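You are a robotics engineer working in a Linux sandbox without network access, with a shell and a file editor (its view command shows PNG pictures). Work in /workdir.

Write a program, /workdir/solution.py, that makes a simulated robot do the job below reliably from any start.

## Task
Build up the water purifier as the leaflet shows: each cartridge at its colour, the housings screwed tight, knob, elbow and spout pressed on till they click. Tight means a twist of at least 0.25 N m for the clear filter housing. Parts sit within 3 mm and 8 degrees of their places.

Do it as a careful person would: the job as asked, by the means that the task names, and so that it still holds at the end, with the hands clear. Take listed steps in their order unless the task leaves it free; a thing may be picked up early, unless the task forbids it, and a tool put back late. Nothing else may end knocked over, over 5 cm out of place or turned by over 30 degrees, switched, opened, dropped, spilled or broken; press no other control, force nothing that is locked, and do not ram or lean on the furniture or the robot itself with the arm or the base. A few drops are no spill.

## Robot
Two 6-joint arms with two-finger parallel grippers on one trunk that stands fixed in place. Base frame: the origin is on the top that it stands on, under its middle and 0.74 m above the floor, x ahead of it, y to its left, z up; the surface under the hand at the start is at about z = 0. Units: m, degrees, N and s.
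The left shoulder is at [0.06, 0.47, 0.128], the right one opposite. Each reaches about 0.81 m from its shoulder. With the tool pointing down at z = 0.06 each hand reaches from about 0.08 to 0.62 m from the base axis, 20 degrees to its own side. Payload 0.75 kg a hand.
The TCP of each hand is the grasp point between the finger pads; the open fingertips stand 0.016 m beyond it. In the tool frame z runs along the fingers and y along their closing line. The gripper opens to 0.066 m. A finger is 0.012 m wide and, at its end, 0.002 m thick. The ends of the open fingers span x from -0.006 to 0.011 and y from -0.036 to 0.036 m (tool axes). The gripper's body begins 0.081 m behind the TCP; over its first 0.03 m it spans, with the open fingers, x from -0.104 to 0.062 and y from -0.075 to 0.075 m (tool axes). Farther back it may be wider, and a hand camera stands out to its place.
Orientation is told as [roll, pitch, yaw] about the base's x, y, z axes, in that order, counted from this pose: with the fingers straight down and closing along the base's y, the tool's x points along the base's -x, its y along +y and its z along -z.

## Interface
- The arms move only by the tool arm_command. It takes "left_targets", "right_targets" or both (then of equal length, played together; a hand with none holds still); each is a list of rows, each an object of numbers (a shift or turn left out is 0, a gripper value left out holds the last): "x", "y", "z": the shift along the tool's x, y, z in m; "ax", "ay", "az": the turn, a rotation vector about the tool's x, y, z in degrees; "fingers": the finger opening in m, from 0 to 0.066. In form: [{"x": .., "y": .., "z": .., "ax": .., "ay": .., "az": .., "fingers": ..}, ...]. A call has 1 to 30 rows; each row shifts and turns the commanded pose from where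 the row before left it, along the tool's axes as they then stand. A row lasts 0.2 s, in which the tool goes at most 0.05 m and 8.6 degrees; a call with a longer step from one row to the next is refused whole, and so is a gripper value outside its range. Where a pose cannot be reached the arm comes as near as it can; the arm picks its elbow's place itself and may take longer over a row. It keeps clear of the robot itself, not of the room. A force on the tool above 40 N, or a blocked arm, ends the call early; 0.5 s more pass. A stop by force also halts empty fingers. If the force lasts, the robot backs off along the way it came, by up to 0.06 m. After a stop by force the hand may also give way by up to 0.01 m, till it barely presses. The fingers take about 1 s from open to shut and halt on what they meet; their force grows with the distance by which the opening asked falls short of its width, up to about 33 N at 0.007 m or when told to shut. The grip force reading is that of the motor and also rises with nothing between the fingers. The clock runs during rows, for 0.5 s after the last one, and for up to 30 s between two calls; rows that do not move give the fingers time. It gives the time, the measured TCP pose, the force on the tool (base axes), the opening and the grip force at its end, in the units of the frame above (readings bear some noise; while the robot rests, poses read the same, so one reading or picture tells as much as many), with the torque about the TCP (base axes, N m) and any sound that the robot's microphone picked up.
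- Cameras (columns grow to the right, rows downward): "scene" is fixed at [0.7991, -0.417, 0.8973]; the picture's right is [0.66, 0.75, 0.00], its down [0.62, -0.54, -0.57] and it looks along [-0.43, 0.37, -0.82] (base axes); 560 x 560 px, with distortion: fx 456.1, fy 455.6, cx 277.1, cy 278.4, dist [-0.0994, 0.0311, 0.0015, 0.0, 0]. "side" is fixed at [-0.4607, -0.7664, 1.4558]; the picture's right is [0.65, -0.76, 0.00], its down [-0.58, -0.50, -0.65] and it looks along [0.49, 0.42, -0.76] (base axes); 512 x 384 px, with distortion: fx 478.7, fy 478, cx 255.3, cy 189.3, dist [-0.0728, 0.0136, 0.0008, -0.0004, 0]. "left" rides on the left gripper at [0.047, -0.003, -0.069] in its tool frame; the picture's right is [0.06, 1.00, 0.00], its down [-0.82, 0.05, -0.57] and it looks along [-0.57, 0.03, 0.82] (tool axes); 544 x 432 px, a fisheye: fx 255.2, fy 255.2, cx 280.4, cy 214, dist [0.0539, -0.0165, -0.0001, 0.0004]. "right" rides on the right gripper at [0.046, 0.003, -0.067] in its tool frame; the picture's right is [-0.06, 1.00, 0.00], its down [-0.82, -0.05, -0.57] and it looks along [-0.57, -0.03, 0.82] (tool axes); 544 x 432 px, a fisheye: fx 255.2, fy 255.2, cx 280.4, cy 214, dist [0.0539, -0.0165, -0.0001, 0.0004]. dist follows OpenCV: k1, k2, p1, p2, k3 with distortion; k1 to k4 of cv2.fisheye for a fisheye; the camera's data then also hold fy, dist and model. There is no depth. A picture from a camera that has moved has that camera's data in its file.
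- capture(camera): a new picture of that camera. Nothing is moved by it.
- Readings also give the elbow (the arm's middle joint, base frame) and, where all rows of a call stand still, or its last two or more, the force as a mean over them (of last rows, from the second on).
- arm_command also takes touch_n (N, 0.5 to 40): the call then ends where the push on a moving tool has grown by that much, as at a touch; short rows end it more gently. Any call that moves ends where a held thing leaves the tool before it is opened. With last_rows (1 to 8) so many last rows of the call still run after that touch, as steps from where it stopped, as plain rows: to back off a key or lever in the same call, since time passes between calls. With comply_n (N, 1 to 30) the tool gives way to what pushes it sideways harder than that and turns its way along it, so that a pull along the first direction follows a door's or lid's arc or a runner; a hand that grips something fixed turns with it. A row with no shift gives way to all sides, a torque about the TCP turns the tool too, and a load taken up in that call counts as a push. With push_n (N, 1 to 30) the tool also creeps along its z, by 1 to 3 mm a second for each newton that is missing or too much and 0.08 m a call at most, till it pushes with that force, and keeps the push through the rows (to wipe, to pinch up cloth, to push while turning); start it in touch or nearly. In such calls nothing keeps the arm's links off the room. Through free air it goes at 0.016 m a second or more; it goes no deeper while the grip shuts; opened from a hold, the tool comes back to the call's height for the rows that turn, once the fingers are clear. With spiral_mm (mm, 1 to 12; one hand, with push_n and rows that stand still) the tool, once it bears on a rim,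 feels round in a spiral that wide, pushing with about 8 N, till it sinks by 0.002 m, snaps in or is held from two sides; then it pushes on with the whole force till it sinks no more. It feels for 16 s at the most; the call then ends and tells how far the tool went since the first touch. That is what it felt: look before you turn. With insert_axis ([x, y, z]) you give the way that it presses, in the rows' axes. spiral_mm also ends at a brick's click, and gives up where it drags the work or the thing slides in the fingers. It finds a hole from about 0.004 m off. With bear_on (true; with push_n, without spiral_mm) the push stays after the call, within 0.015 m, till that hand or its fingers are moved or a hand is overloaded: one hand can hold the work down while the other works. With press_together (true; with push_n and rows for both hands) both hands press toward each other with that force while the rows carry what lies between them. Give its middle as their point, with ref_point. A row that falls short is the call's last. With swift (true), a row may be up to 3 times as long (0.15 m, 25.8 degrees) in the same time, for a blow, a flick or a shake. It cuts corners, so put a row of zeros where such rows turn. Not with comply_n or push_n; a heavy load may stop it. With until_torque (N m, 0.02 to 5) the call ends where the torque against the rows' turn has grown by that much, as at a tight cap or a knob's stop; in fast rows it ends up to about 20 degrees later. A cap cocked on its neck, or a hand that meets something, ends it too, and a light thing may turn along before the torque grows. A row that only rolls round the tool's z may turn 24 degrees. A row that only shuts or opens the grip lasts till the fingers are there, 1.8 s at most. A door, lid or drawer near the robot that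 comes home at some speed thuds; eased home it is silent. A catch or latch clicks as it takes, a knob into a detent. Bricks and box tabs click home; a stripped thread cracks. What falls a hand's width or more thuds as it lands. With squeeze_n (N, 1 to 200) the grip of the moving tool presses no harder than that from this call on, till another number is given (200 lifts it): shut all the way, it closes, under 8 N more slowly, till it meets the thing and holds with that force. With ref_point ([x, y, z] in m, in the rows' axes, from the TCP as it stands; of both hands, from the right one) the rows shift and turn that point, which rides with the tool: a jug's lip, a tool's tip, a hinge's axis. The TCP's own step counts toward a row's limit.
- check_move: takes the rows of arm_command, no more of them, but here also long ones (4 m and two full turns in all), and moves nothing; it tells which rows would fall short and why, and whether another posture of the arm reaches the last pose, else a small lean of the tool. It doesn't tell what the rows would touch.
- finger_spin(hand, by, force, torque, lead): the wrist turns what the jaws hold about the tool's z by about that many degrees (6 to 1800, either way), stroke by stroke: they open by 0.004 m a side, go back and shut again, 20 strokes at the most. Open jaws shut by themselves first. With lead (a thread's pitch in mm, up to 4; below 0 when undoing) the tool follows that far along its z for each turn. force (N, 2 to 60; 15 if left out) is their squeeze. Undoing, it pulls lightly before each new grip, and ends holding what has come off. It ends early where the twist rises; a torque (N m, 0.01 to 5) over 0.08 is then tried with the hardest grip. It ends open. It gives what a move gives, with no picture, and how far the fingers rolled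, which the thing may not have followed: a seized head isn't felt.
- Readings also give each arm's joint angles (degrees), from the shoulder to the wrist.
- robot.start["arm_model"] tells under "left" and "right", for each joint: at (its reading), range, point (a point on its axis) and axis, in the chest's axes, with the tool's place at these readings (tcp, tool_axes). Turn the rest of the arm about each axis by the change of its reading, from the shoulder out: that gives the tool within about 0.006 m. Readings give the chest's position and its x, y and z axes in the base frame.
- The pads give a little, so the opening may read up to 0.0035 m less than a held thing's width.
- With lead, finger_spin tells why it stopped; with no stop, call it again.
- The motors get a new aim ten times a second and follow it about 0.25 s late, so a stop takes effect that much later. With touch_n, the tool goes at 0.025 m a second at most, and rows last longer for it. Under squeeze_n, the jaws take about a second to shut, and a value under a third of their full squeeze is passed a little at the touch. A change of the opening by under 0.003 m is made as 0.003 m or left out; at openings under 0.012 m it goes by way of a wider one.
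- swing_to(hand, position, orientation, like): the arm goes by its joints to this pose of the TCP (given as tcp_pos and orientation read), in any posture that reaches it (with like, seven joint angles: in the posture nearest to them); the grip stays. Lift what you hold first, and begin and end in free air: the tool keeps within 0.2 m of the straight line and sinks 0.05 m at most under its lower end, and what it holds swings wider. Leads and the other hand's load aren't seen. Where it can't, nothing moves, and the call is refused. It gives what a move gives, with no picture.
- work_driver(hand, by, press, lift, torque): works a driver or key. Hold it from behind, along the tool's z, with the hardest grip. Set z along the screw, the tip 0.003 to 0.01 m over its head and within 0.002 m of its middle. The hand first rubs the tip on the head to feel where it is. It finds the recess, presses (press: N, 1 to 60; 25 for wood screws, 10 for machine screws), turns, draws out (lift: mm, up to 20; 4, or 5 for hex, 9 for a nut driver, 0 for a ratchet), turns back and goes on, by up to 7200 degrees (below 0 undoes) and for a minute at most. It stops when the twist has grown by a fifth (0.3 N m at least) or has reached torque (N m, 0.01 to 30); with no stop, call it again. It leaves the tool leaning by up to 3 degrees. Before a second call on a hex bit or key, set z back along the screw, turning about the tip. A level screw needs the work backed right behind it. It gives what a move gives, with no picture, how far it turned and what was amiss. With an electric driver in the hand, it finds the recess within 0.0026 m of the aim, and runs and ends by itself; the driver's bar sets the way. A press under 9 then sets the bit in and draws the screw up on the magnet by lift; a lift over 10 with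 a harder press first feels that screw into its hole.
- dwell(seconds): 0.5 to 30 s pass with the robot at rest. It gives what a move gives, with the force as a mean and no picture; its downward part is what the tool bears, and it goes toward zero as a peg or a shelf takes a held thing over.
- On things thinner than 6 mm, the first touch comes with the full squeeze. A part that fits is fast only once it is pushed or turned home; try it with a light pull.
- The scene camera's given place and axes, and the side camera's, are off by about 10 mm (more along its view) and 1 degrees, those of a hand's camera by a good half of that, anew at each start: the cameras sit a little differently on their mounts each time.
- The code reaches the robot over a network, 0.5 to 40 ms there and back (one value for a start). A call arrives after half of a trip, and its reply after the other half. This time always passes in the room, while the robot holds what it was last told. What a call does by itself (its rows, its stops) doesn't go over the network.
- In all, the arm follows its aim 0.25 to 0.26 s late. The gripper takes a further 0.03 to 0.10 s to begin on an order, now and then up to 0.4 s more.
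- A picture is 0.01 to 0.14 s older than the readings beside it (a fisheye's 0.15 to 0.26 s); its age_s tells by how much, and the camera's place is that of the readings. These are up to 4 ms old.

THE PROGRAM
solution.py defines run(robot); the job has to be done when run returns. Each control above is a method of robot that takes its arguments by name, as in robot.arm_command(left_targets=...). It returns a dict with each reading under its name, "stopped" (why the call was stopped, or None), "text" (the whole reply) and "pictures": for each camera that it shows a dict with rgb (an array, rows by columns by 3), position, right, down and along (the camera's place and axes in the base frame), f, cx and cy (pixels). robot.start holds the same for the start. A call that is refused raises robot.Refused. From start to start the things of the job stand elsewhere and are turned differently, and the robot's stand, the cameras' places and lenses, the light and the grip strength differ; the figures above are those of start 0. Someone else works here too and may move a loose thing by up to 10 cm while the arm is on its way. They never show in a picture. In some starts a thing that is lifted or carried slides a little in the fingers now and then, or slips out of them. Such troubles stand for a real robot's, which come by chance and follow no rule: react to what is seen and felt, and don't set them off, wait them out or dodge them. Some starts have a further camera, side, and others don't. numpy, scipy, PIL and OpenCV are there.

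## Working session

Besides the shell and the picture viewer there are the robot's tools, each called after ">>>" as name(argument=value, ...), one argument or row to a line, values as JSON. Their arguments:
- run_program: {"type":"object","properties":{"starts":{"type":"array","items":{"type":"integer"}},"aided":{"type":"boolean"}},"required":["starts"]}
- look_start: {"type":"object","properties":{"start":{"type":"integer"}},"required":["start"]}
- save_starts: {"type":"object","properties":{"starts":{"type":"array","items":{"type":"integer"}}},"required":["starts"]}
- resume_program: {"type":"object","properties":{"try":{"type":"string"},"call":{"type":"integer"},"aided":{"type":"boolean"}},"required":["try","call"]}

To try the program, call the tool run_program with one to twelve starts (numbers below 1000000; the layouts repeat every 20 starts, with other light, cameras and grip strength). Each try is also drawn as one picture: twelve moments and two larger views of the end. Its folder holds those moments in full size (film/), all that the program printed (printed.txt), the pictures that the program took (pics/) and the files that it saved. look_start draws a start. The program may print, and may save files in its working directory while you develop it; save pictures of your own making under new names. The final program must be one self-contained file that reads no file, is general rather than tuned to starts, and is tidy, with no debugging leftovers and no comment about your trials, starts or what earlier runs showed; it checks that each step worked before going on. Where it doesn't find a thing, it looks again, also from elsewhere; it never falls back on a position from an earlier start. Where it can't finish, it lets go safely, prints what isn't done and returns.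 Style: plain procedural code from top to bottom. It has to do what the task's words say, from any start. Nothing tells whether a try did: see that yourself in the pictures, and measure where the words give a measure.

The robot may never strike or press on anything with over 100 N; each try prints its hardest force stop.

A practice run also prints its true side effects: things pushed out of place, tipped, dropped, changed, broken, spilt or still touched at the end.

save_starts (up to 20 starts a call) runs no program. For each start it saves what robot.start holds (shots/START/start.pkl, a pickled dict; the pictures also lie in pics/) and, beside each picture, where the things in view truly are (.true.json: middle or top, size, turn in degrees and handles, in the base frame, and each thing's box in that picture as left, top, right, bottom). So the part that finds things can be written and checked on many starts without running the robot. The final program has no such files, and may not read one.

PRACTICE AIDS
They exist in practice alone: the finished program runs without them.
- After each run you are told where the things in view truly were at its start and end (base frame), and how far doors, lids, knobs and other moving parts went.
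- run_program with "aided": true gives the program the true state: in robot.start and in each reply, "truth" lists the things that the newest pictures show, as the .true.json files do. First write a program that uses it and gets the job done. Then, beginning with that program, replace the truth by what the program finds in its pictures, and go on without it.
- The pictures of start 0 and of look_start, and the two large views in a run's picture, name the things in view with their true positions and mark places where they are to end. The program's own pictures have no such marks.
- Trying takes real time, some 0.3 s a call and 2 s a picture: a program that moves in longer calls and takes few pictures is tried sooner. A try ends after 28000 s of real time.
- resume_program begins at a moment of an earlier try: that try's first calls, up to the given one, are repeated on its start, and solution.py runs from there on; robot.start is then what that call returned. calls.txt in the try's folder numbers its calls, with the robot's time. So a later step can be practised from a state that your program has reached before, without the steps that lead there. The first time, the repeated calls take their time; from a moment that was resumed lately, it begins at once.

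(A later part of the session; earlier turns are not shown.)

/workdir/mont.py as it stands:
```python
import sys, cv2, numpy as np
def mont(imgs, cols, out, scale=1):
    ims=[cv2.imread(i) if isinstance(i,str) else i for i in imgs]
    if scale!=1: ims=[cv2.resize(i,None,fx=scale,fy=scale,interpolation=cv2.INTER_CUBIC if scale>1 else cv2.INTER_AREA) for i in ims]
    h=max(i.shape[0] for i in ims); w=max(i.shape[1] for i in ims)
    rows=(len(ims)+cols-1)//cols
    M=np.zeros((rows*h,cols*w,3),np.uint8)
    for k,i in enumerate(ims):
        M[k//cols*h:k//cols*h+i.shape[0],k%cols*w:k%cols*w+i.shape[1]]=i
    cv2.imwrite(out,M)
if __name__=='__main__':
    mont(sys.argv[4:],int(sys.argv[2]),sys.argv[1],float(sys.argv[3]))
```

```bash
cd /workdir; n=$(wc -l < lib2.py); tail -n +$((n+1)) solution.py; echo ------; cat dv.py; echo -----; cat dfit.py; nproc; free -g
```

```text
def views(h,t,dist,Rs,tag):
    for R in Rs:
        p=lookat(t,dist,R)-R[:,0]*.0; swing(h,p,R); S['last']=S['r'].dwell(seconds=.5); cap(h,tag)
def press(h,name,p,R,z0,z1):
    for z in np.arange(z0,z1,-.004):
        line(h,p+[0,0,z],R,.004); show(h,f'{z:.3f}',name)
def run(robot):
    init(robot,3); h='right'
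    sync(h); grip(h,.066,squeeze_n=200); line(h,pose(h)[0]+[0,-.05,.03]); 
    for x in (-.11,0,.11):
        t=onbase(x,-.044,.04); views(h,t,.15,[ori(90,15),ori(90,50)],'port')
    line(h,pose(h)[0]+[0,-.05,.1])
    name='knob'; c=C(name); R=down(h,c,0,20); p=np.r_[c[:2],.024]
    swing(h,p+[0,0,.17],R); pick(h,p,R,0.,open=.05); show(h,'shut',name); cap(h,'shut'); line(h,p+[0,0,.12]); v=held(h,name); cap(h,'held')
    b=onbase(0,-.044,0); R=ori(90,20); p=b-R@v
    swing(h,p+[0,0,.13],R); sync(h,p+[0,0,.085],R); settle(h,p+[0,0,.07],R); cap(h,'over'); say('goal',b*1000)
    press(h,name,p,R,.066,.02); cap(h,'down')
    jmove({h:qtrue(h)}); grip(h,.05); line(h,pose(h)[0]+[0,-.03,.08]); show(h,'left it',name); cap(h,'done')
    name='elbow'; c=C(name)+[.012,0,0]; R=ori(0,20); p=np.r_[c[:2],.042]
    line(h,pose(h)[0]+[0,0,.06]); swing(h,p+[-.1,0,.15],R); views(h,c,.14,[ori(0,0),ori(0,45),ori(-40,45)],'elbow'); R=ori(0,20)
    pick(h,p,R,0.,open=.04); show(h,'shut',name); cap(h,'shut'); line(h,p+[0,0,.05]);line(h,p+[-.1,0,.12]); v=held(h,name); cap(h,'held')
    b=onbase(-.11,-.044-.012,0); R=ori(92,20); p=b-R@v
    swing(h,p+[0,0,.13],R); sync(h,p+[0,0,.09],R); settle(h,p+[0,0,.075],R); cap(h,'over'); say('goal',b*1000)
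    press(h,name,p,R,.071,.02); cap(h,'down')
    jmove({h:qtrue(h)}); grip(h,.04); line(h,pose(h)[0]+[0,-.03,.08]); show(h,'left it',name); cap(h,'done')
    line(h,pose(h)[0]+[0,-.05,.05])
    c=C('spout'); views(h,c+[.02,0,-.02],.25,[ori(0,45),ori(70,45),ori(70,15)],'spout'); views(h,np.array([.38,-.35,.01]),.15,[ori(0,30)],'holder')
    save()
------
import numpy as np, cv2, pickle, sys
from scipy.spatial.transform import Rotation as Rot
from scipy.optimize import least_squares
from scipy.ndimage import map_coordinates
from mont import mont
np.set_printoptions(suppress=True,linewidth=170,precision=4)
R0=np.diag([-1.,1.,-1.])
def rv2R(v): return Rot.from_rotvec(v,degrees=True).as_matrix()
def R2rv(R): return Rot.from_matrix(R).as_rotvec(degrees=True)
def rpy2R(o): return Rot.from_euler('xyz',o,degrees=True).as_matrix()@R0
def campose(p):
    R=np.stack([p['right'],p['down'],p['along']],1); u,_,v=np.linalg.svd(R); return np.array(p['position']),u@v
def proj(p,c,R,X):
    Y=(np.asarray(X)-c)@R
    r=np.hypot(Y[...,0],Y[...,1])+1e-12; t=np.arctan2(r,Y[...,2]); k=p['dist']; t2=t*t
    s=t*(1+t2*(k[0]+t2*(k[1]+t2*(k[2]+t2*k[3]))))/r
    return np.stack([p['f']*s*Y[...,0]+p['cx'],p['fy']*s*Y[...,1]+p['cy']],-1)
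def rays(p,uv):
    uv=np.asarray(uv,float); x=(uv[...,0]-p['cx'])/p['f']; y=(uv[...,1]-p['cy'])/p['fy']; d=np.hypot(x,y)+1e-12; t=d.copy(); k=p['dist']
    for i in range(6):
        t2=t*t; t=d/(1+t2*(k[0]+t2*(k[1]+t2*(k[2]+t2*k[3]))))
    return np.stack([np.sin(t)*x/d,np.sin(t)*y/d,np.cos(t)],-1)
def dots(img,uv,s,col=(0,255,0)):
    for u,v in np.asarray(uv).reshape(-1,2):
        if abs(u)<3000 and abs(v)<3000: cv2.circle(img,(int(round((u+.5)*s-.5)),int(round((v+.5)*s-.5))),1,col,-1)
def big(rgb,s): return cv2.resize(rgb[...,::-1].copy(),None,fx=s,fy=s,interpolation=cv2.INTER_CUBIC)
-----
from dv import *
def cyl(c,x,y,r,z0,z1,n=36,c0=None,parts='tbs'):
    c0=c if c0 is None else c0
    ph=np.arctan2(c0[1]-y,c0[0]-x); D=np.hypot(c0[1]-y,c0[0]-x); al=np.arccos(min(1,r/D))
    X=[];T=[];O=[]
    def arc(a0,a1,m,z,s):
        a=a0+(a1-a0)*(np.arange(m)+.5)/m; u=np.c_[np.cos(a),np.sin(a),0*a]
        X.append(u*r+[x,y,z]);T.append(np.c_[-u[:,1],u[:,0],0*a]);O.append(u+[0,0,s])
    if 't' in parts: arc(ph+al,ph+2*np.pi-al,n//2,z1,1)
    if 'b' in parts: arc(ph-al,ph+al,n//2,z0,-1)
    if 'o' in parts: arc(0,2*np.pi,n,z1,1)
    if 's' in parts:
        for s in(-1,1):
            u=np.array([np.cos(ph+s*al),np.sin(ph+s*al),0]); z=z0+(z1-z0)*np.array([.25,.5,.75])
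            X.append(u*r+np.c_[0*z+x,0*z+y,z]);T.append(np.tile([0,0,1.],(3,1)));O.append(np.tile(u,(3,1)))
    return np.concatenate(X),np.concatenate(T),np.concatenate(O)
def slab(c,a,b,H,n=16):
    X=[];T=[];O=[]
    for o,t,d,l in(([0,1,0],[1,0,0],b,a),([0,-1,0],[1,0,0],b,a),([1,0,0],[0,1,0],a,b),([-1,0,0],[0,1,0],a,b)):
        o=np.array(o,float);t=np.array(t,float); m=n if l==a else n//2
        s=np.linspace(-1,1,m)*(l-.012); near=c@o>d
        X.append(o*d+s[:,None]*t+[0,0,np.nan if near else H]);T.append(np.tile(t,(m,1)));O.append(np.tile(o+[0,0,1],(m,1)))
    return np.concatenate(X),np.concatenate(T),np.concatenate(O)
def normals(p,c,R,X,T,O):
    uv=proj(p,c,R,X); t=proj(p,c,R,X+1e-4*T)-uv; n=np.c_[t[:,1],-t[:,0]]; n/=np.linalg.norm(n,axis=1,keepdims=True)+1e-12
    n*=np.sign(np.sum(n*(proj(p,c,R,X+1e-4*O)-uv),1))[:,None]
    return uv,n
def sample(F,P):
    P=np.nan_to_num(P,nan=-99).astype(np.float32)
    return cv2.remap(F,P[...,0],P[...,1],cv2.INTER_LINEAR,borderMode=cv2.BORDER_REPLICATE)
def search(F,uv,n,rng):
    s=np.arange(-rng-1,rng+1.01,.5); P=uv[:,None]+s[None,:,None]*n[:,None]
    f=sample(F,P); g=f[:,:-4]-f[:,4:]; s=s[2:-2]
    k=np.clip(np.argmax(g*(1-.4*(s/rng)**2),1),1,len(s)-2); i=np.arange(len(k))
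    a,b,cc=g[i,k-1],g[i,k],g[i,k+1]
    off=s[k]+.5*np.clip(.5*(a-cc)/np.minimum(a-2*b+cc,-1e-6),-1,1)
    return off,b
def feats(rgb):
    I=rgb.astype(np.float32); R,G,B=I[...,0],I[...,1],I[...,2]
    return {'blue':B-R,'white':B.copy(),'unblue':R-B,'dark':-G,'unred':-R,'red':R.copy()}
def freemask(rgb):
    m=(cv2.GaussianBlur(rgb,(5,5),0).max(2)<62).astype(np.uint8)
    n,l,st,_=cv2.connectedComponentsWithStats(m)
    return 1-cv2.dilate((st[l,4]>3000).astype(np.uint8)*m,np.ones((9,9),np.uint8))
NAMES='H rb hb yb sx rp hp px py ph pr bev'.split()
D0=np.array([.028,.022,.040,.028,.08,.006,.058,.11,-.044,.044,.007,.001])
def base(c,D):
    H,rb,hb,yb,sx,rp,hp,px,py,ph,pr,bev=D
    out=[]
    for i in(-1,0,1):
        out.append(('blue',cyl(c,i*sx,yb,rb,H,hb,40,parts='tb')))
        out.append(('unblue',cyl(c,i*sx,yb,rp,hb,hp,12,parts='tb')))
    out.append(('white',slab(c,.135,.066,H-bev)))
    return out
def flat(m):
    return [np.concatenate([q[1][k] for q in m]) for k in range(3)]+[np.concatenate([[q[0]]*len(q[1][0]) for q in m])]
def measure(p,F,free,c,R,m,rng):
    X,T,O,nm=flat(m); uv,n=normals(p,c,R,X,T,O); off=np.zeros(len(X));g=off.copy()
    for k in set(nm):
        i=nm==k; off[i],g[i]=search(F[k],uv[i],n[i],rng)
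    ok=(sample(free.astype(np.float32),uv[None])[0]>.99)&(g>20)&np.isfinite(X[:,2])&(uv[:,0]>3)&(uv[:,0]<540)&(uv[:,1]>3)&(uv[:,1]<428)
    return uv+off[:,None]*n,n,ok,nm
def fitcam(p,c,R,model,coarse=True):
    F=feats(p['rgb']); free=freemask(p['rgb'])
    if coarse:
        X,T,O,nm=flat(model(c)); uv,n=normals(p,c,R,X,T,O); i=(nm=='blue')
        G=cv2.GaussianBlur(F['blue'],(0,0),2)
        sh=np.stack(np.meshgrid(np.arange(-40,41,2),np.arange(-40,41,2)),-1).reshape(-1,2)
        sc=np.clip(sample(G,uv[i][None]+sh[:,None]-3*n[i])-sample(G,uv[i][None]+sh[:,None]+3*n[i]),0,100).sum(1)
        s=sh[np.argmax(sc)]; u0=uv[i].mean(0); a,b=rays(p,u0),rays(p,u0+s)
        R=R@Rot.from_rotvec(np.cross(b,a)).as_matrix()
    for rng in(10,8,5,3,2,2):
        m=model(c); q,n,ok,nm=measure(p,F,free,c,R,m,rng); X=flat(m)[0]
        def res(x):
            return np.r_[np.sum((proj(p,c+x[:3]*1e-3,R@rv2R(x[3:]),X[ok])-q[ok])*n[ok],1),x[:3]*.02,x[3:]*.1]
        s=least_squares(res,np.zeros(6),loss='cauchy',f_scale=rng/5); c=c+s.x[:3]*1e-3; R=R@rv2R(s.x[3:])
    return c,R,(q,n,ok,nm),np.median(np.abs(s.fun))
def load(run):
    out=[]
    for tag,h,d,last in pickle.load(open(run+'/log.pkl','rb')):
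        p=d['pictures'][h]; c,R=campose(p); b=[t for t in d['truth'] if 'base' in t['name']][0]
        B=rv2R([0,0,b['yaw']]); o=np.array([*b['centre'][:2],0])
        out.append(dict(h=h,p=p,last=last,B=B,o=o,c0=c,R0=R,c=B.T@(c-o),R=B.T@R))
    return out
2
               total        used        free      shared  buff/cache   available
Mem:               3           0           3           0           0           3
Swap:              0           0           0
```

>>> resume_program(
  try="017_start3",
  call=389,
  aided=true,
)

```text
start 3: the program ran to its end; ended at 659 s after 116 calls; force stops 3, the hardest at 40 N; side effects: none; picture: runs/019_start3/film.png
truly, at the start (base frame, m): purifier base middle [0.359, -0.014, 0.029], turned 43.0 degrees; red sealing ring middle [0.31, 0.373, 0.013], turned -90.0 degrees; white filter cartridge middle [0.446, 0.319, 0.047], turned 173.0 degrees; blue cartridge stopper middle [0.528, 0.237, 0.013], turned -92.0 degrees; red sealing ring middle [0.31, 0.285, 0.013], turned -90.0 degrees; black filter cartridge middle [0.499, 0.174, 0.047], turned -107.0 degrees; blue cartridge stopper middle [0.448, 0.398, 0.013], turned 116.0 degrees; red sealing ring middle [0.31, 0.197, 0.013], turned -90.0 degrees; orange filter cartridge middle [0.511, 0.367, 0.047], turned 28.0 degrees; blue cartridge stopper middle [0.395, 0.197, 0.013], turned -90.0 degrees; clear filter housing middle [0.48, -0.237, 0.061], turned -90.0 degrees; clear filter housing middle [0.48, -0.325, 0.061], turned -90.0 degrees; clear filter housing middle [0.49, -0.399, 0.032], turned 139.0 degrees; blue inlet elbow middle [0.373, -0.35, 0.022], turned -90.0 degrees; black flow knob middle [0.289, -0.427, 0.014],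 turned 29.0 degrees; swan neck spout middle [0.359, -0.255, 0.076], turned -90.0 degrees
truly, at the end (base frame, m): purifier base middle [0.23, -0.01, 0.029], turned 2.0 degrees; red sealing ring middle [0.14, 0.015, 0.032], turned -74.0 degrees; white filter cartridge middle [0.141, 0.015, 0.087], turned 114.0 degrees; blue cartridge stopper middle [0.141, 0.015, 0.13], turned -145.0 degrees; red sealing ring middle [0.23, 0.019, 0.032], turned -70.0 degrees; black filter cartridge middle [0.229, 0.018, 0.087], turned -141.0 degrees; blue cartridge stopper middle [0.228, 0.019, 0.131], turned 57.0 degrees; red sealing ring middle [0.317, 0.021, 0.032], turned -58.0 degrees; orange filter cartridge middle [0.317, 0.022, 0.087], turned -15.0 degrees; blue cartridge stopper middle [0.317, 0.022, 0.131], turned -110.0 degrees; clear filter housing middle [0.141, 0.015, 0.099], turned 172.0 degrees; clear filter housing middle [0.229, 0.018, 0.091], turned 169.0 degrees; clear filter housing middle [0.511, -0.328, 0.061], turned 136.0 degrees; blue inlet elbow middle [0.414, -0.439, 0.012], turned -142.0 degrees; black flow knob middle [0.232, -0.054, 0.044], turned 113.0 degrees; swan neck spout middle [0.379, -0.287, 0.076], turned -61.0 degrees
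```

```bash
cd /workdir; d=$(ls -d runs/*|tail -1); echo $d; cut -c1-260 $d/out.txt; ls $d/pics
```

```text
runs/019_start3
  settle [1.0, 1.0, 0.8]
r shut [ 287.2 -443.9   22.8] F [-4.9, -0.3, -0.2] T [0.07, -0.31, -0.05] g 0.0273 33.2 t 567.3  | knob [ 289. -444.   14.] y31.0 t0 [0.004, 0.023]
held [0.9 0.  9.4]
  settle [11.7, 1.7, 0.5]
goal [231.53557785 -53.97319639   0.        ]
r 0.066 [232.2 -56.   76.5] F [0.2, 0.7, 4.8] T [-0.24, 0.14, 0.08] g 0.0273 33.0 t 575.8  | knob [232. -54.  67.] y115.0 t0 [0.057, 0.077]
r 0.062 [232.1 -55.9  73.2] F [1.6, 2.7, 5.1] T [-0.25, 0.06, 0.11] g 0.0273 33.0 t 576.7  | knob [232. -54.  64.] y114.0 t0 [0.054, 0.073]
r 0.058 [232.1 -55.6  69. ] F [0.5, 1.8, 5.0] T [-0.27, 0.08, 0.1] g 0.0273 33.7 t 577.6  | knob [232. -54.  60.] y114.0 t0 [0.05, 0.069]
r 0.054 [231.9 -56.1  65.4] F [1.0, 1.5, 4.7] T [-0.25, 0.08, 0.06] g 0.0273 33.6 t 578.6  | knob [232. -54.  56.] y114.0 t0 [0.046, 0.066]
r 0.050 [231.9 -55.9  61.1] F [1.4, 1.9, 4.6] T [-0.25, 0.13, 0.06] g 0.0273 32.9 t 579.5  | knob [232. -54.  52.] y114.0 t0 [0.042, 0.062]
r 0.046 [231.9 -55.8  57.1] F [1.9, 2.9, 5.2] T [-0.26, 0.11, 0.09] g 0.0273 33.1 t 580.4  | knob [232. -54.  48.] y114.0 t0 [0.038, 0.057]
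r 0.042 [231.9 -55.1  54.1] F [1.3, 2.4, 6.7] T [-0.31, 0.08, 0.04] g 0.0273 33.2 t 581.4  | knob [232. -54.  45.] y115.0 t1 [0.035, 0.055]
r 0.038 [232.1 -54.9  54. ] F [0.7, -1.9, 15.1] T [-0.36, 0.09, 0.07] g 0.0273 32.6 t 582.3  | knob [232. -53.  45.] y114.0 t1 [0.035, 0.054]
r 0.034 [232.1 -54.9  53.8] F [-1.3, -6.3, 20.6] T [-0.32, 0.13, 0.09] g 0.0273 33.3 t 583.5  | knob [232. -53.  45.] y114.0 t0 [0.035, 0.054]
r 0.030 [232.2 -55.3  52.7] F [-4.1, -12.9, 22.8] T [-0.11, 0.27, 0.08] g 0.0273 32.8 t 584.8 {'heard': 'snap'} | knob [232. -54.  44.] y114.0 t0 [0.034, 0.053]
r 0.026 [232.2 -55.1  52.4] F [-7.2, -17.3, 27.9] T [-0.29, 0.22, 0.05] g 0.0273 33.1 t 586.4  | knob [232. -54.  44.] y114.0 t0 [0.034, 0.053]
r 0.022 [232.  -53.9  50.4] F [-9.2, -19.7, 27.7] T [-0.26, 0.2, 0.12] g 0.0275 32.9 t 588.1  | knob [232. -54.  44.] y114.0 t0 [0.034, 0.053]
r left it [233.  -83.5 129.1] F [0.1, 0.0, -6.3] T [0.27, -0.06, -0.06] g 0.0504 0.0 t 592.1  | knob [232. -54.  44.] y113.0 t0 [0.034, 0.053]
  settle [21.4, 19.2, 19.6, 21.0]
r shut [ 397.4 -356.8   71.2] F [2.0, 1.3, 2.4] T [0.15, 0.3, 0.0] g 0.0391 1.2 t 615.9 {'stopped': 'stopped in row 1 (right hand): the force on the tool passed its limit at 40 N (the readings are from after the stop); the commanded pose is now the measured on
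held [-51.1 -83.8 191.2]
  settle [8.3, 1.3, 0.3]
goal [122.02138084 -69.80483095   0.        ]
r 0.071 [  42.6 -185.6  233.6] F [0.9, -0.1, 5.0] T [-0.3, 0.06, 0.02] g 0.0397 0.0 t 625.3  | elbow [ 414. -439.   12.] y-142.0 t90 [0.001, 0.023]
r 0.067 [  42.4 -185.8  229.1] F [0.7, 3.6, 4.6] T [-0.26, -0.04, 0.01] g 0.0397 0.1 t 626.2  | elbow [ 414. -439.   12.] y-142.0 t90 [0.001, 0.023]
r 0.063 [  42.3 -186.3  225.3] F [-0.5, 5.2, 5.1] T [-0.26, -0.1, 0.01] g 0.0397 0.0 t 627.0  | elbow [ 414. -439.   12.] y-142.0 t90 [0.001, 0.023]
r 0.059 [  42.1 -185.6  220.7] F [-0.9, 0.3, 5.5] T [-0.27, -0.1, -0.01] g 0.0397 0.1 t 627.9  | elbow [ 414. -439.   12.] y-142.0 t90 [0.001, 0.023]
r 0.055 [  42.6 -186.2  217.8] F [0.0, 7.5, 4.9] T [-0.3, 0.09, 0.04] g 0.0397 0.1 t 628.7  | elbow [ 414. -439.   12.] y-142.0 t90 [0.001, 0.023]
r 0.051 [  41.8 -186.   213.5] F [1.5, 6.5, 3.5] T [-0.27, 0.1, 0.05] g 0.0397 0.2 t 629.6  | elbow [ 414. -439.   12.] y-142.0 t90 [0.001, 0.023]
r 0.047 [  42.2 -186.   208.6] F [0.6, 0.1, 2.5] T [-0.04, 0.07, 0.02] g 0.0397 0.0 t 630.6  | elbow [ 414. -439.   12.] y-142.0 t90 [0.001, 0.023]
r 0.043 [  42.2 -186.4  206. ] F [-0.6, 7.3, 4.1] T [-0.25, -0.01, -0.01] g 0.0397 0.0 t 631.3  | elbow [ 414. -439.   12.] y-142.0 t90 [0.001, 0.023]
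r 0.039 [  42.1 -186.4  200.2] F [0.5, 0.1, 5.4] T [-0.33, -0.08, 0.01] g 0.0397 0.1 t 632.2  | elbow [ 414. -439.   12.] y-142.0 t90 [0.001, 0.023]
r 0.035 [  42.1 -186.1  196.2] F [-0.5, 0.2, 5.9] T [-0.28, -0.03, 0.01] g 0.0397 0.0 t 633.0  | elbow [ 414. -439.   12.] y-142.0 t90 [0.001, 0.023]
r 0.031 [  41.9 -186.2  192.2] F [-1.3, 0.6, 5.4] T [-0.31, -0.1, -0.02] g 0.0397 0.1 t 633.7  | elbow [ 414. -439.   12.] y-142.0 t90 [0.001, 0.023]
r 0.027 [  41.9 -185.4  188.3] F [-1.3, 0.4, 6.0] T [-0.24, -0.08, 0.03] g 0.0397 0.1 t 634.5  | elbow [ 414. -439.   12.] y-142.0 t90 [0.001, 0.023]
r 0.023 [  42.  -186.1  185.3] F [-1.4, 2.2, 4.9] T [-0.28, -0.06, 0.01] g 0.0397 0.1 t 635.2  | elbow [ 414. -439.   12.] y-142.0 t90 [0.001, 0.023]
r left it [  42.7 -218.2  264. ] F [1.3, 1.4, -6.6] T [0.24, 0.09, 0.0] g 0.0397 0.1 t 638.2  | elbow [ 414. -439.   12.] y-142.0 t90 [0.001, 0.023]
447_right.json
447_right.png
450_right.json
450_right.png
453_right.json
453_right.png
456_right.json
456_right.png
459_right.json
459_right.png
462_right.json
462_right.png
474_right.json
474_right.png
476_right.json
476_right.png
481_right.json
481_right.png
494_right.json
494_right.png
498_right.json
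498_right.png
504_right.json
504_right.png
507_right.json
507_right.png
510_right.json
510_right.png
520_right.json
520_right.png
523_right.json
523_right.png
528_right.json
528_right.png
543_right.json
543_right.png
547_right.json
547_right.png
551_right.json
551_right.png
554_right.json
554_right.png
557_right.json
557_right.png
561_right.json
561_right.png
```

```bash
cd /workdir; d=runs/019_start3; python3 mont.py v/a.png 3 1.0 $d/pics/{447,450,453,456,459,462}_right.png; python3 mont.py v/b.png 3 1.0 $d/pics/{474,476,481,494,498,504,507,510,520}_right.png;  python3 mont.py v/c.png 2 1.3 $d/pics/{551,554,557,561}_right.png; sed -n '1,400p' $d/calls.txt | tail -n 8 | cut -c1-200; grep -n "stop" $d/calls.txt | cut -c1-200 | tail
```

```text
393 537.0 s arm_command
394 538.0 s dwell
395 538.0 s capture
396 540.0 s arm_command
397 541.0 s dwell
398 541.0 s capture
399 543.5 s arm_command
400 544.5 s dwell
```

View /workdir/v/a.png

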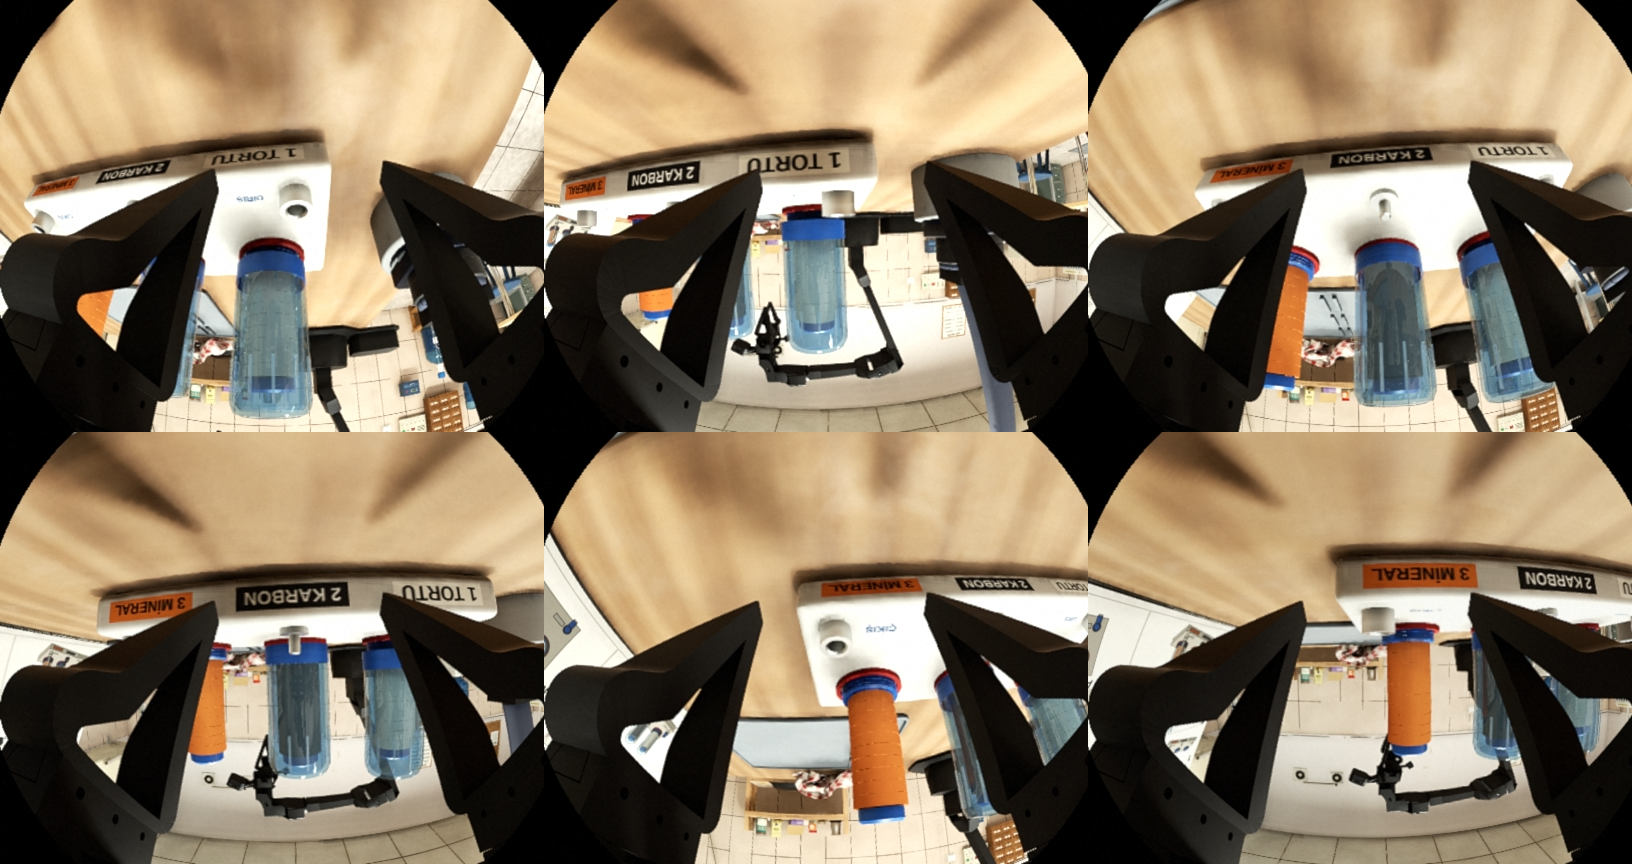

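View /workdir/v/b.png

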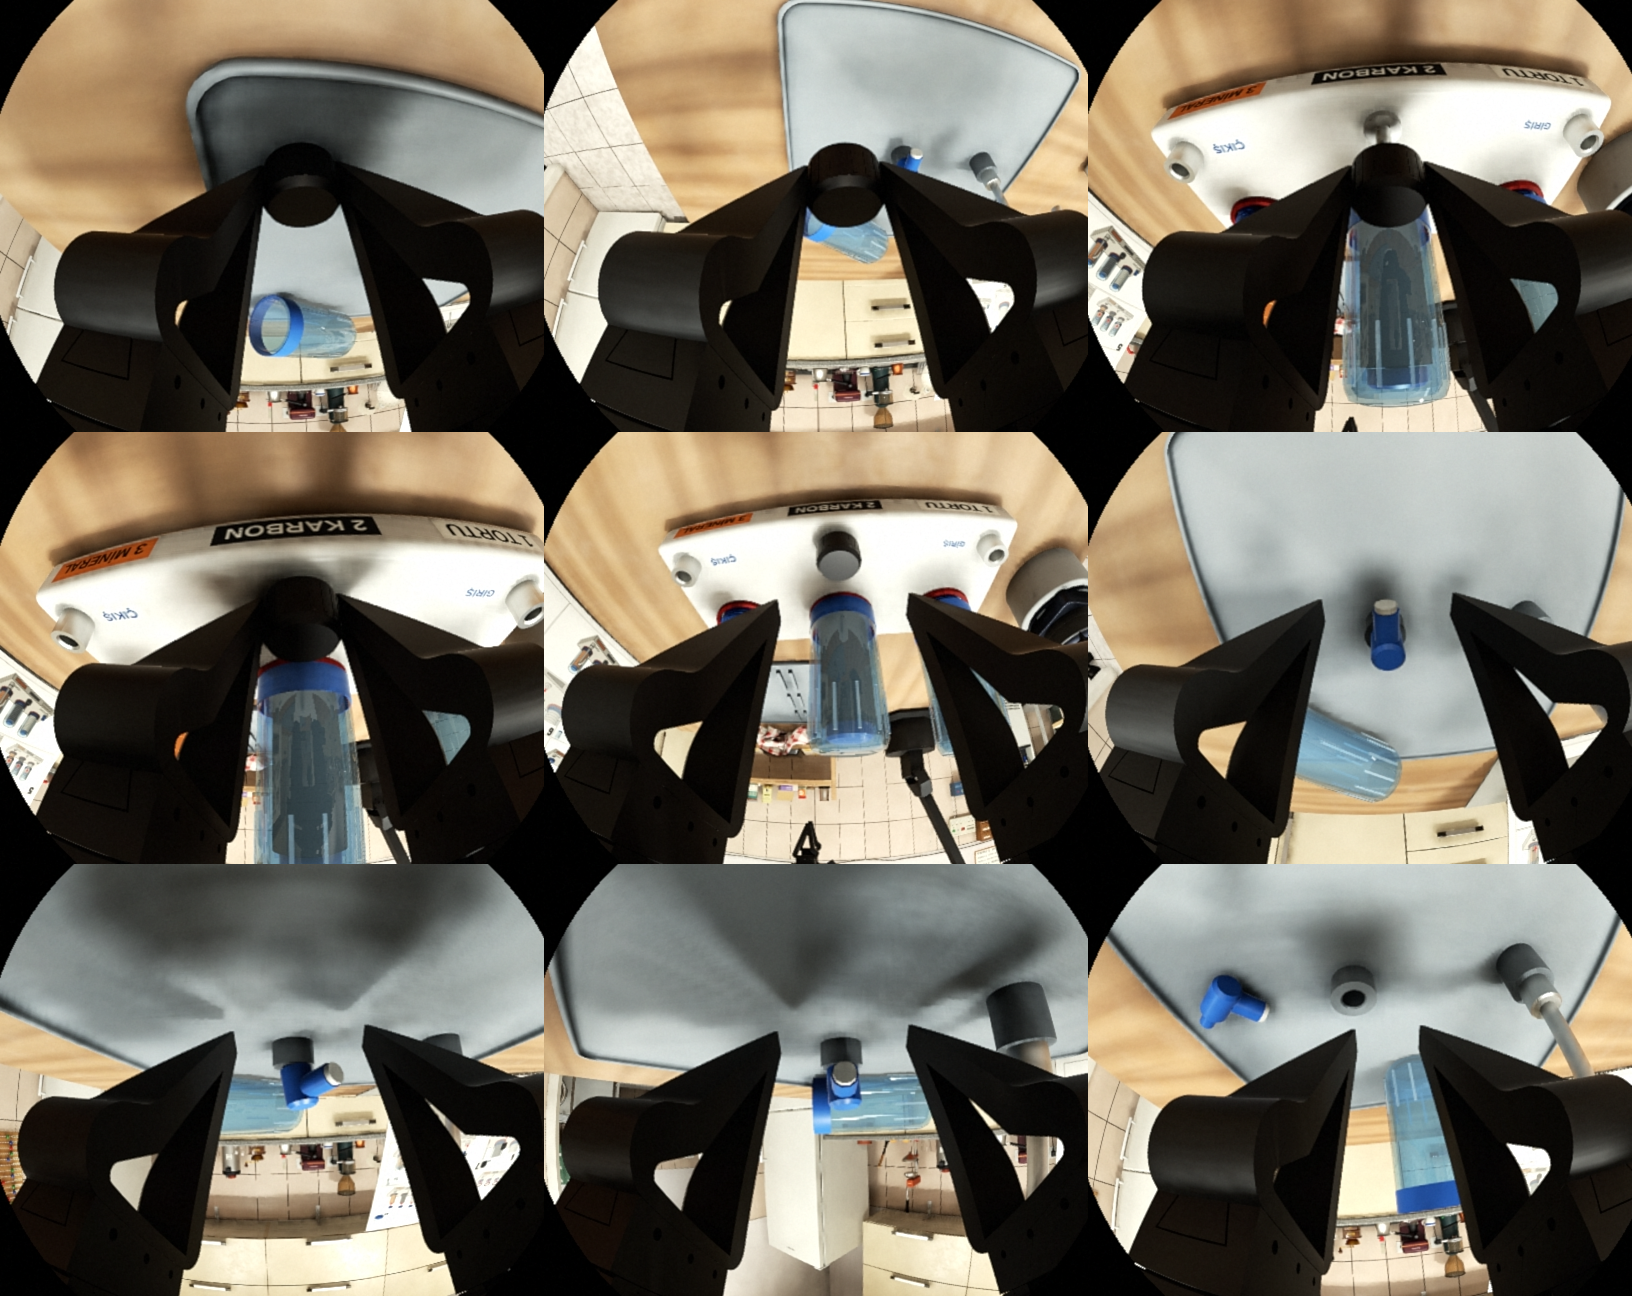

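View /workdir/v/c.png

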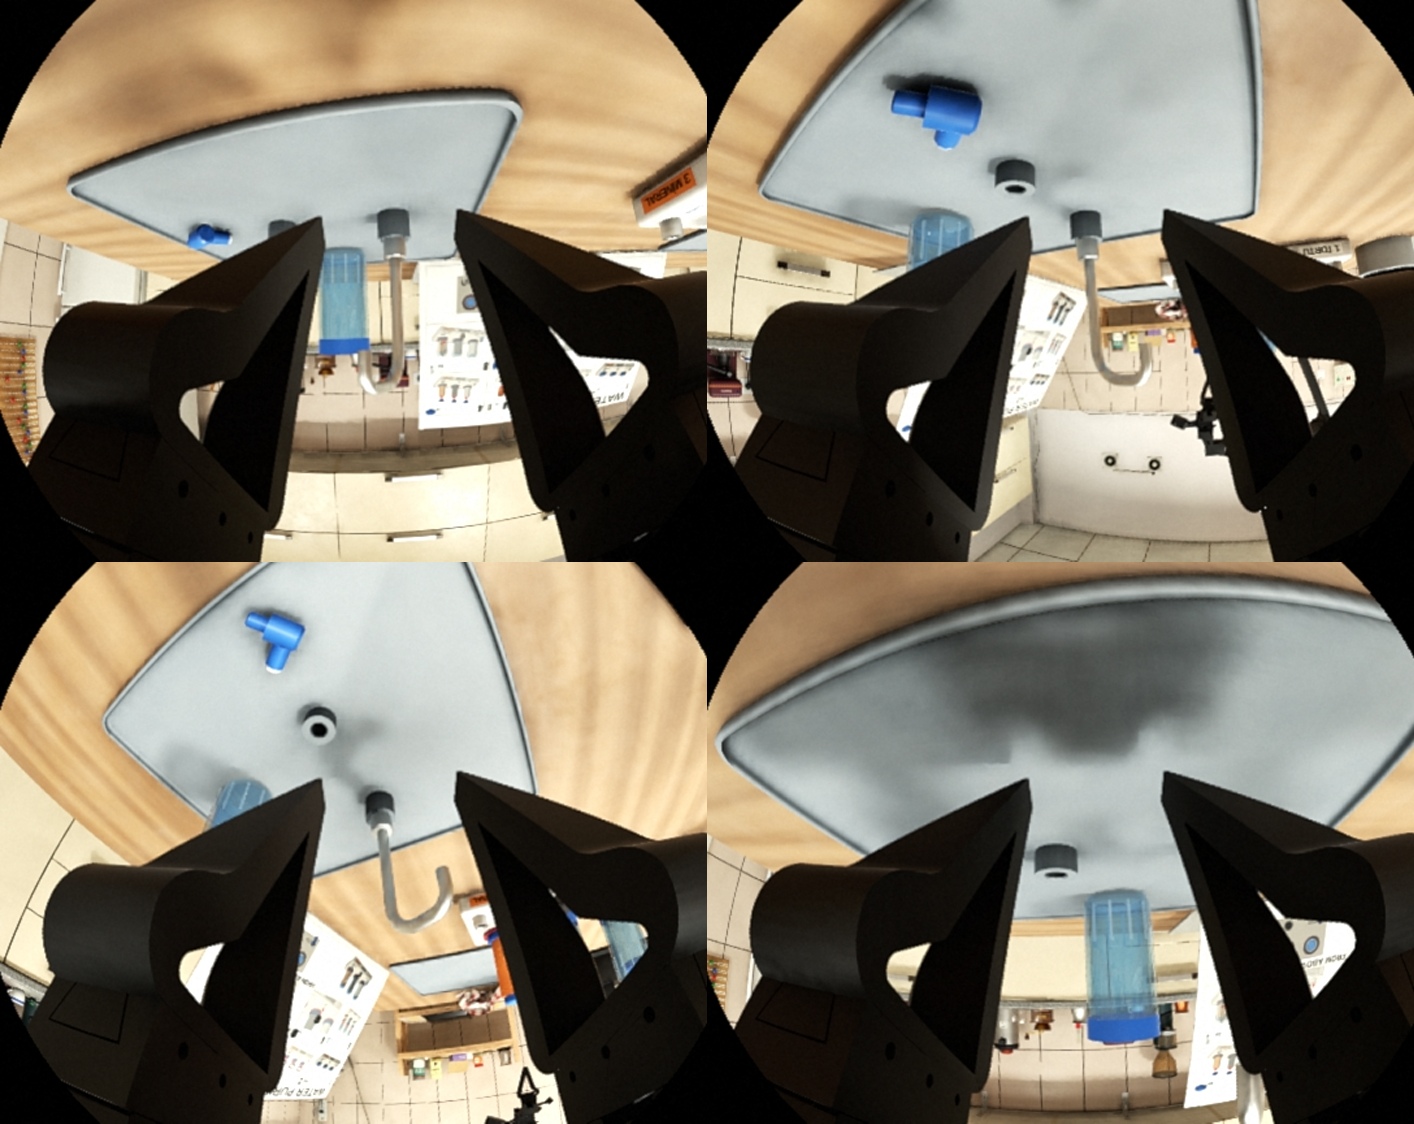

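```bash
cd /workdir; cat mont.py; ls shots/0 shots/0/pics; python3 - <<'E'
import cv2,glob,numpy as np
ims=[]
for s in range(20):
    f=glob.glob(f'shots/{s}/pics/*scene.png')[0]; im=cv2.imread(f)[90:470,40:540]; cv2.putText(im,str(s),(5,25),0,.9,(0,0,255),2); ims.append(im)
for k in range(2):
    a=ims[k*10:k*10+10]+[np.zeros_like(ims[0])]*2
    cv2.imwrite(f'v/l{k}.png',np.vstack([np.hstack(a[i*4:i*4+4]) for i in range(3)]))
E
```

```text
import sys, cv2, numpy as np
def mont(imgs, cols, out, scale=1):
    ims=[cv2.imread(i) if isinstance(i,str) else i for i in imgs]
    if scale!=1: ims=[cv2.resize(i,None,fx=scale,fy=scale,interpolation=cv2.INTER_CUBIC if scale>1 else cv2.INTER_AREA) for i in ims]
    h=max(i.shape[0] for i in ims); w=max(i.shape[1] for i in ims)
    rows=(len(ims)+cols-1)//cols
    M=np.zeros((rows*h,cols*w,3),np.uint8)
    for k,i in enumerate(ims):
        M[k//cols*h:k//cols*h+i.shape[0],k%cols*w:k%cols*w+i.shape[1]]=i
    cv2.imwrite(out,M)
if __name__=='__main__':
    mont(sys.argv[4:],int(sys.argv[2]),sys.argv[1],float(sys.argv[3]))
shots/0:
pics
start.pkl

shots/0/pics:
000_left.json
000_left.png
000_left.true.json
000_right.json
000_right.png
000_right.true.json
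000_scene.json
000_scene.png
000_scene.true.json
000_side.json
000_side.png
000_side.true.json
```

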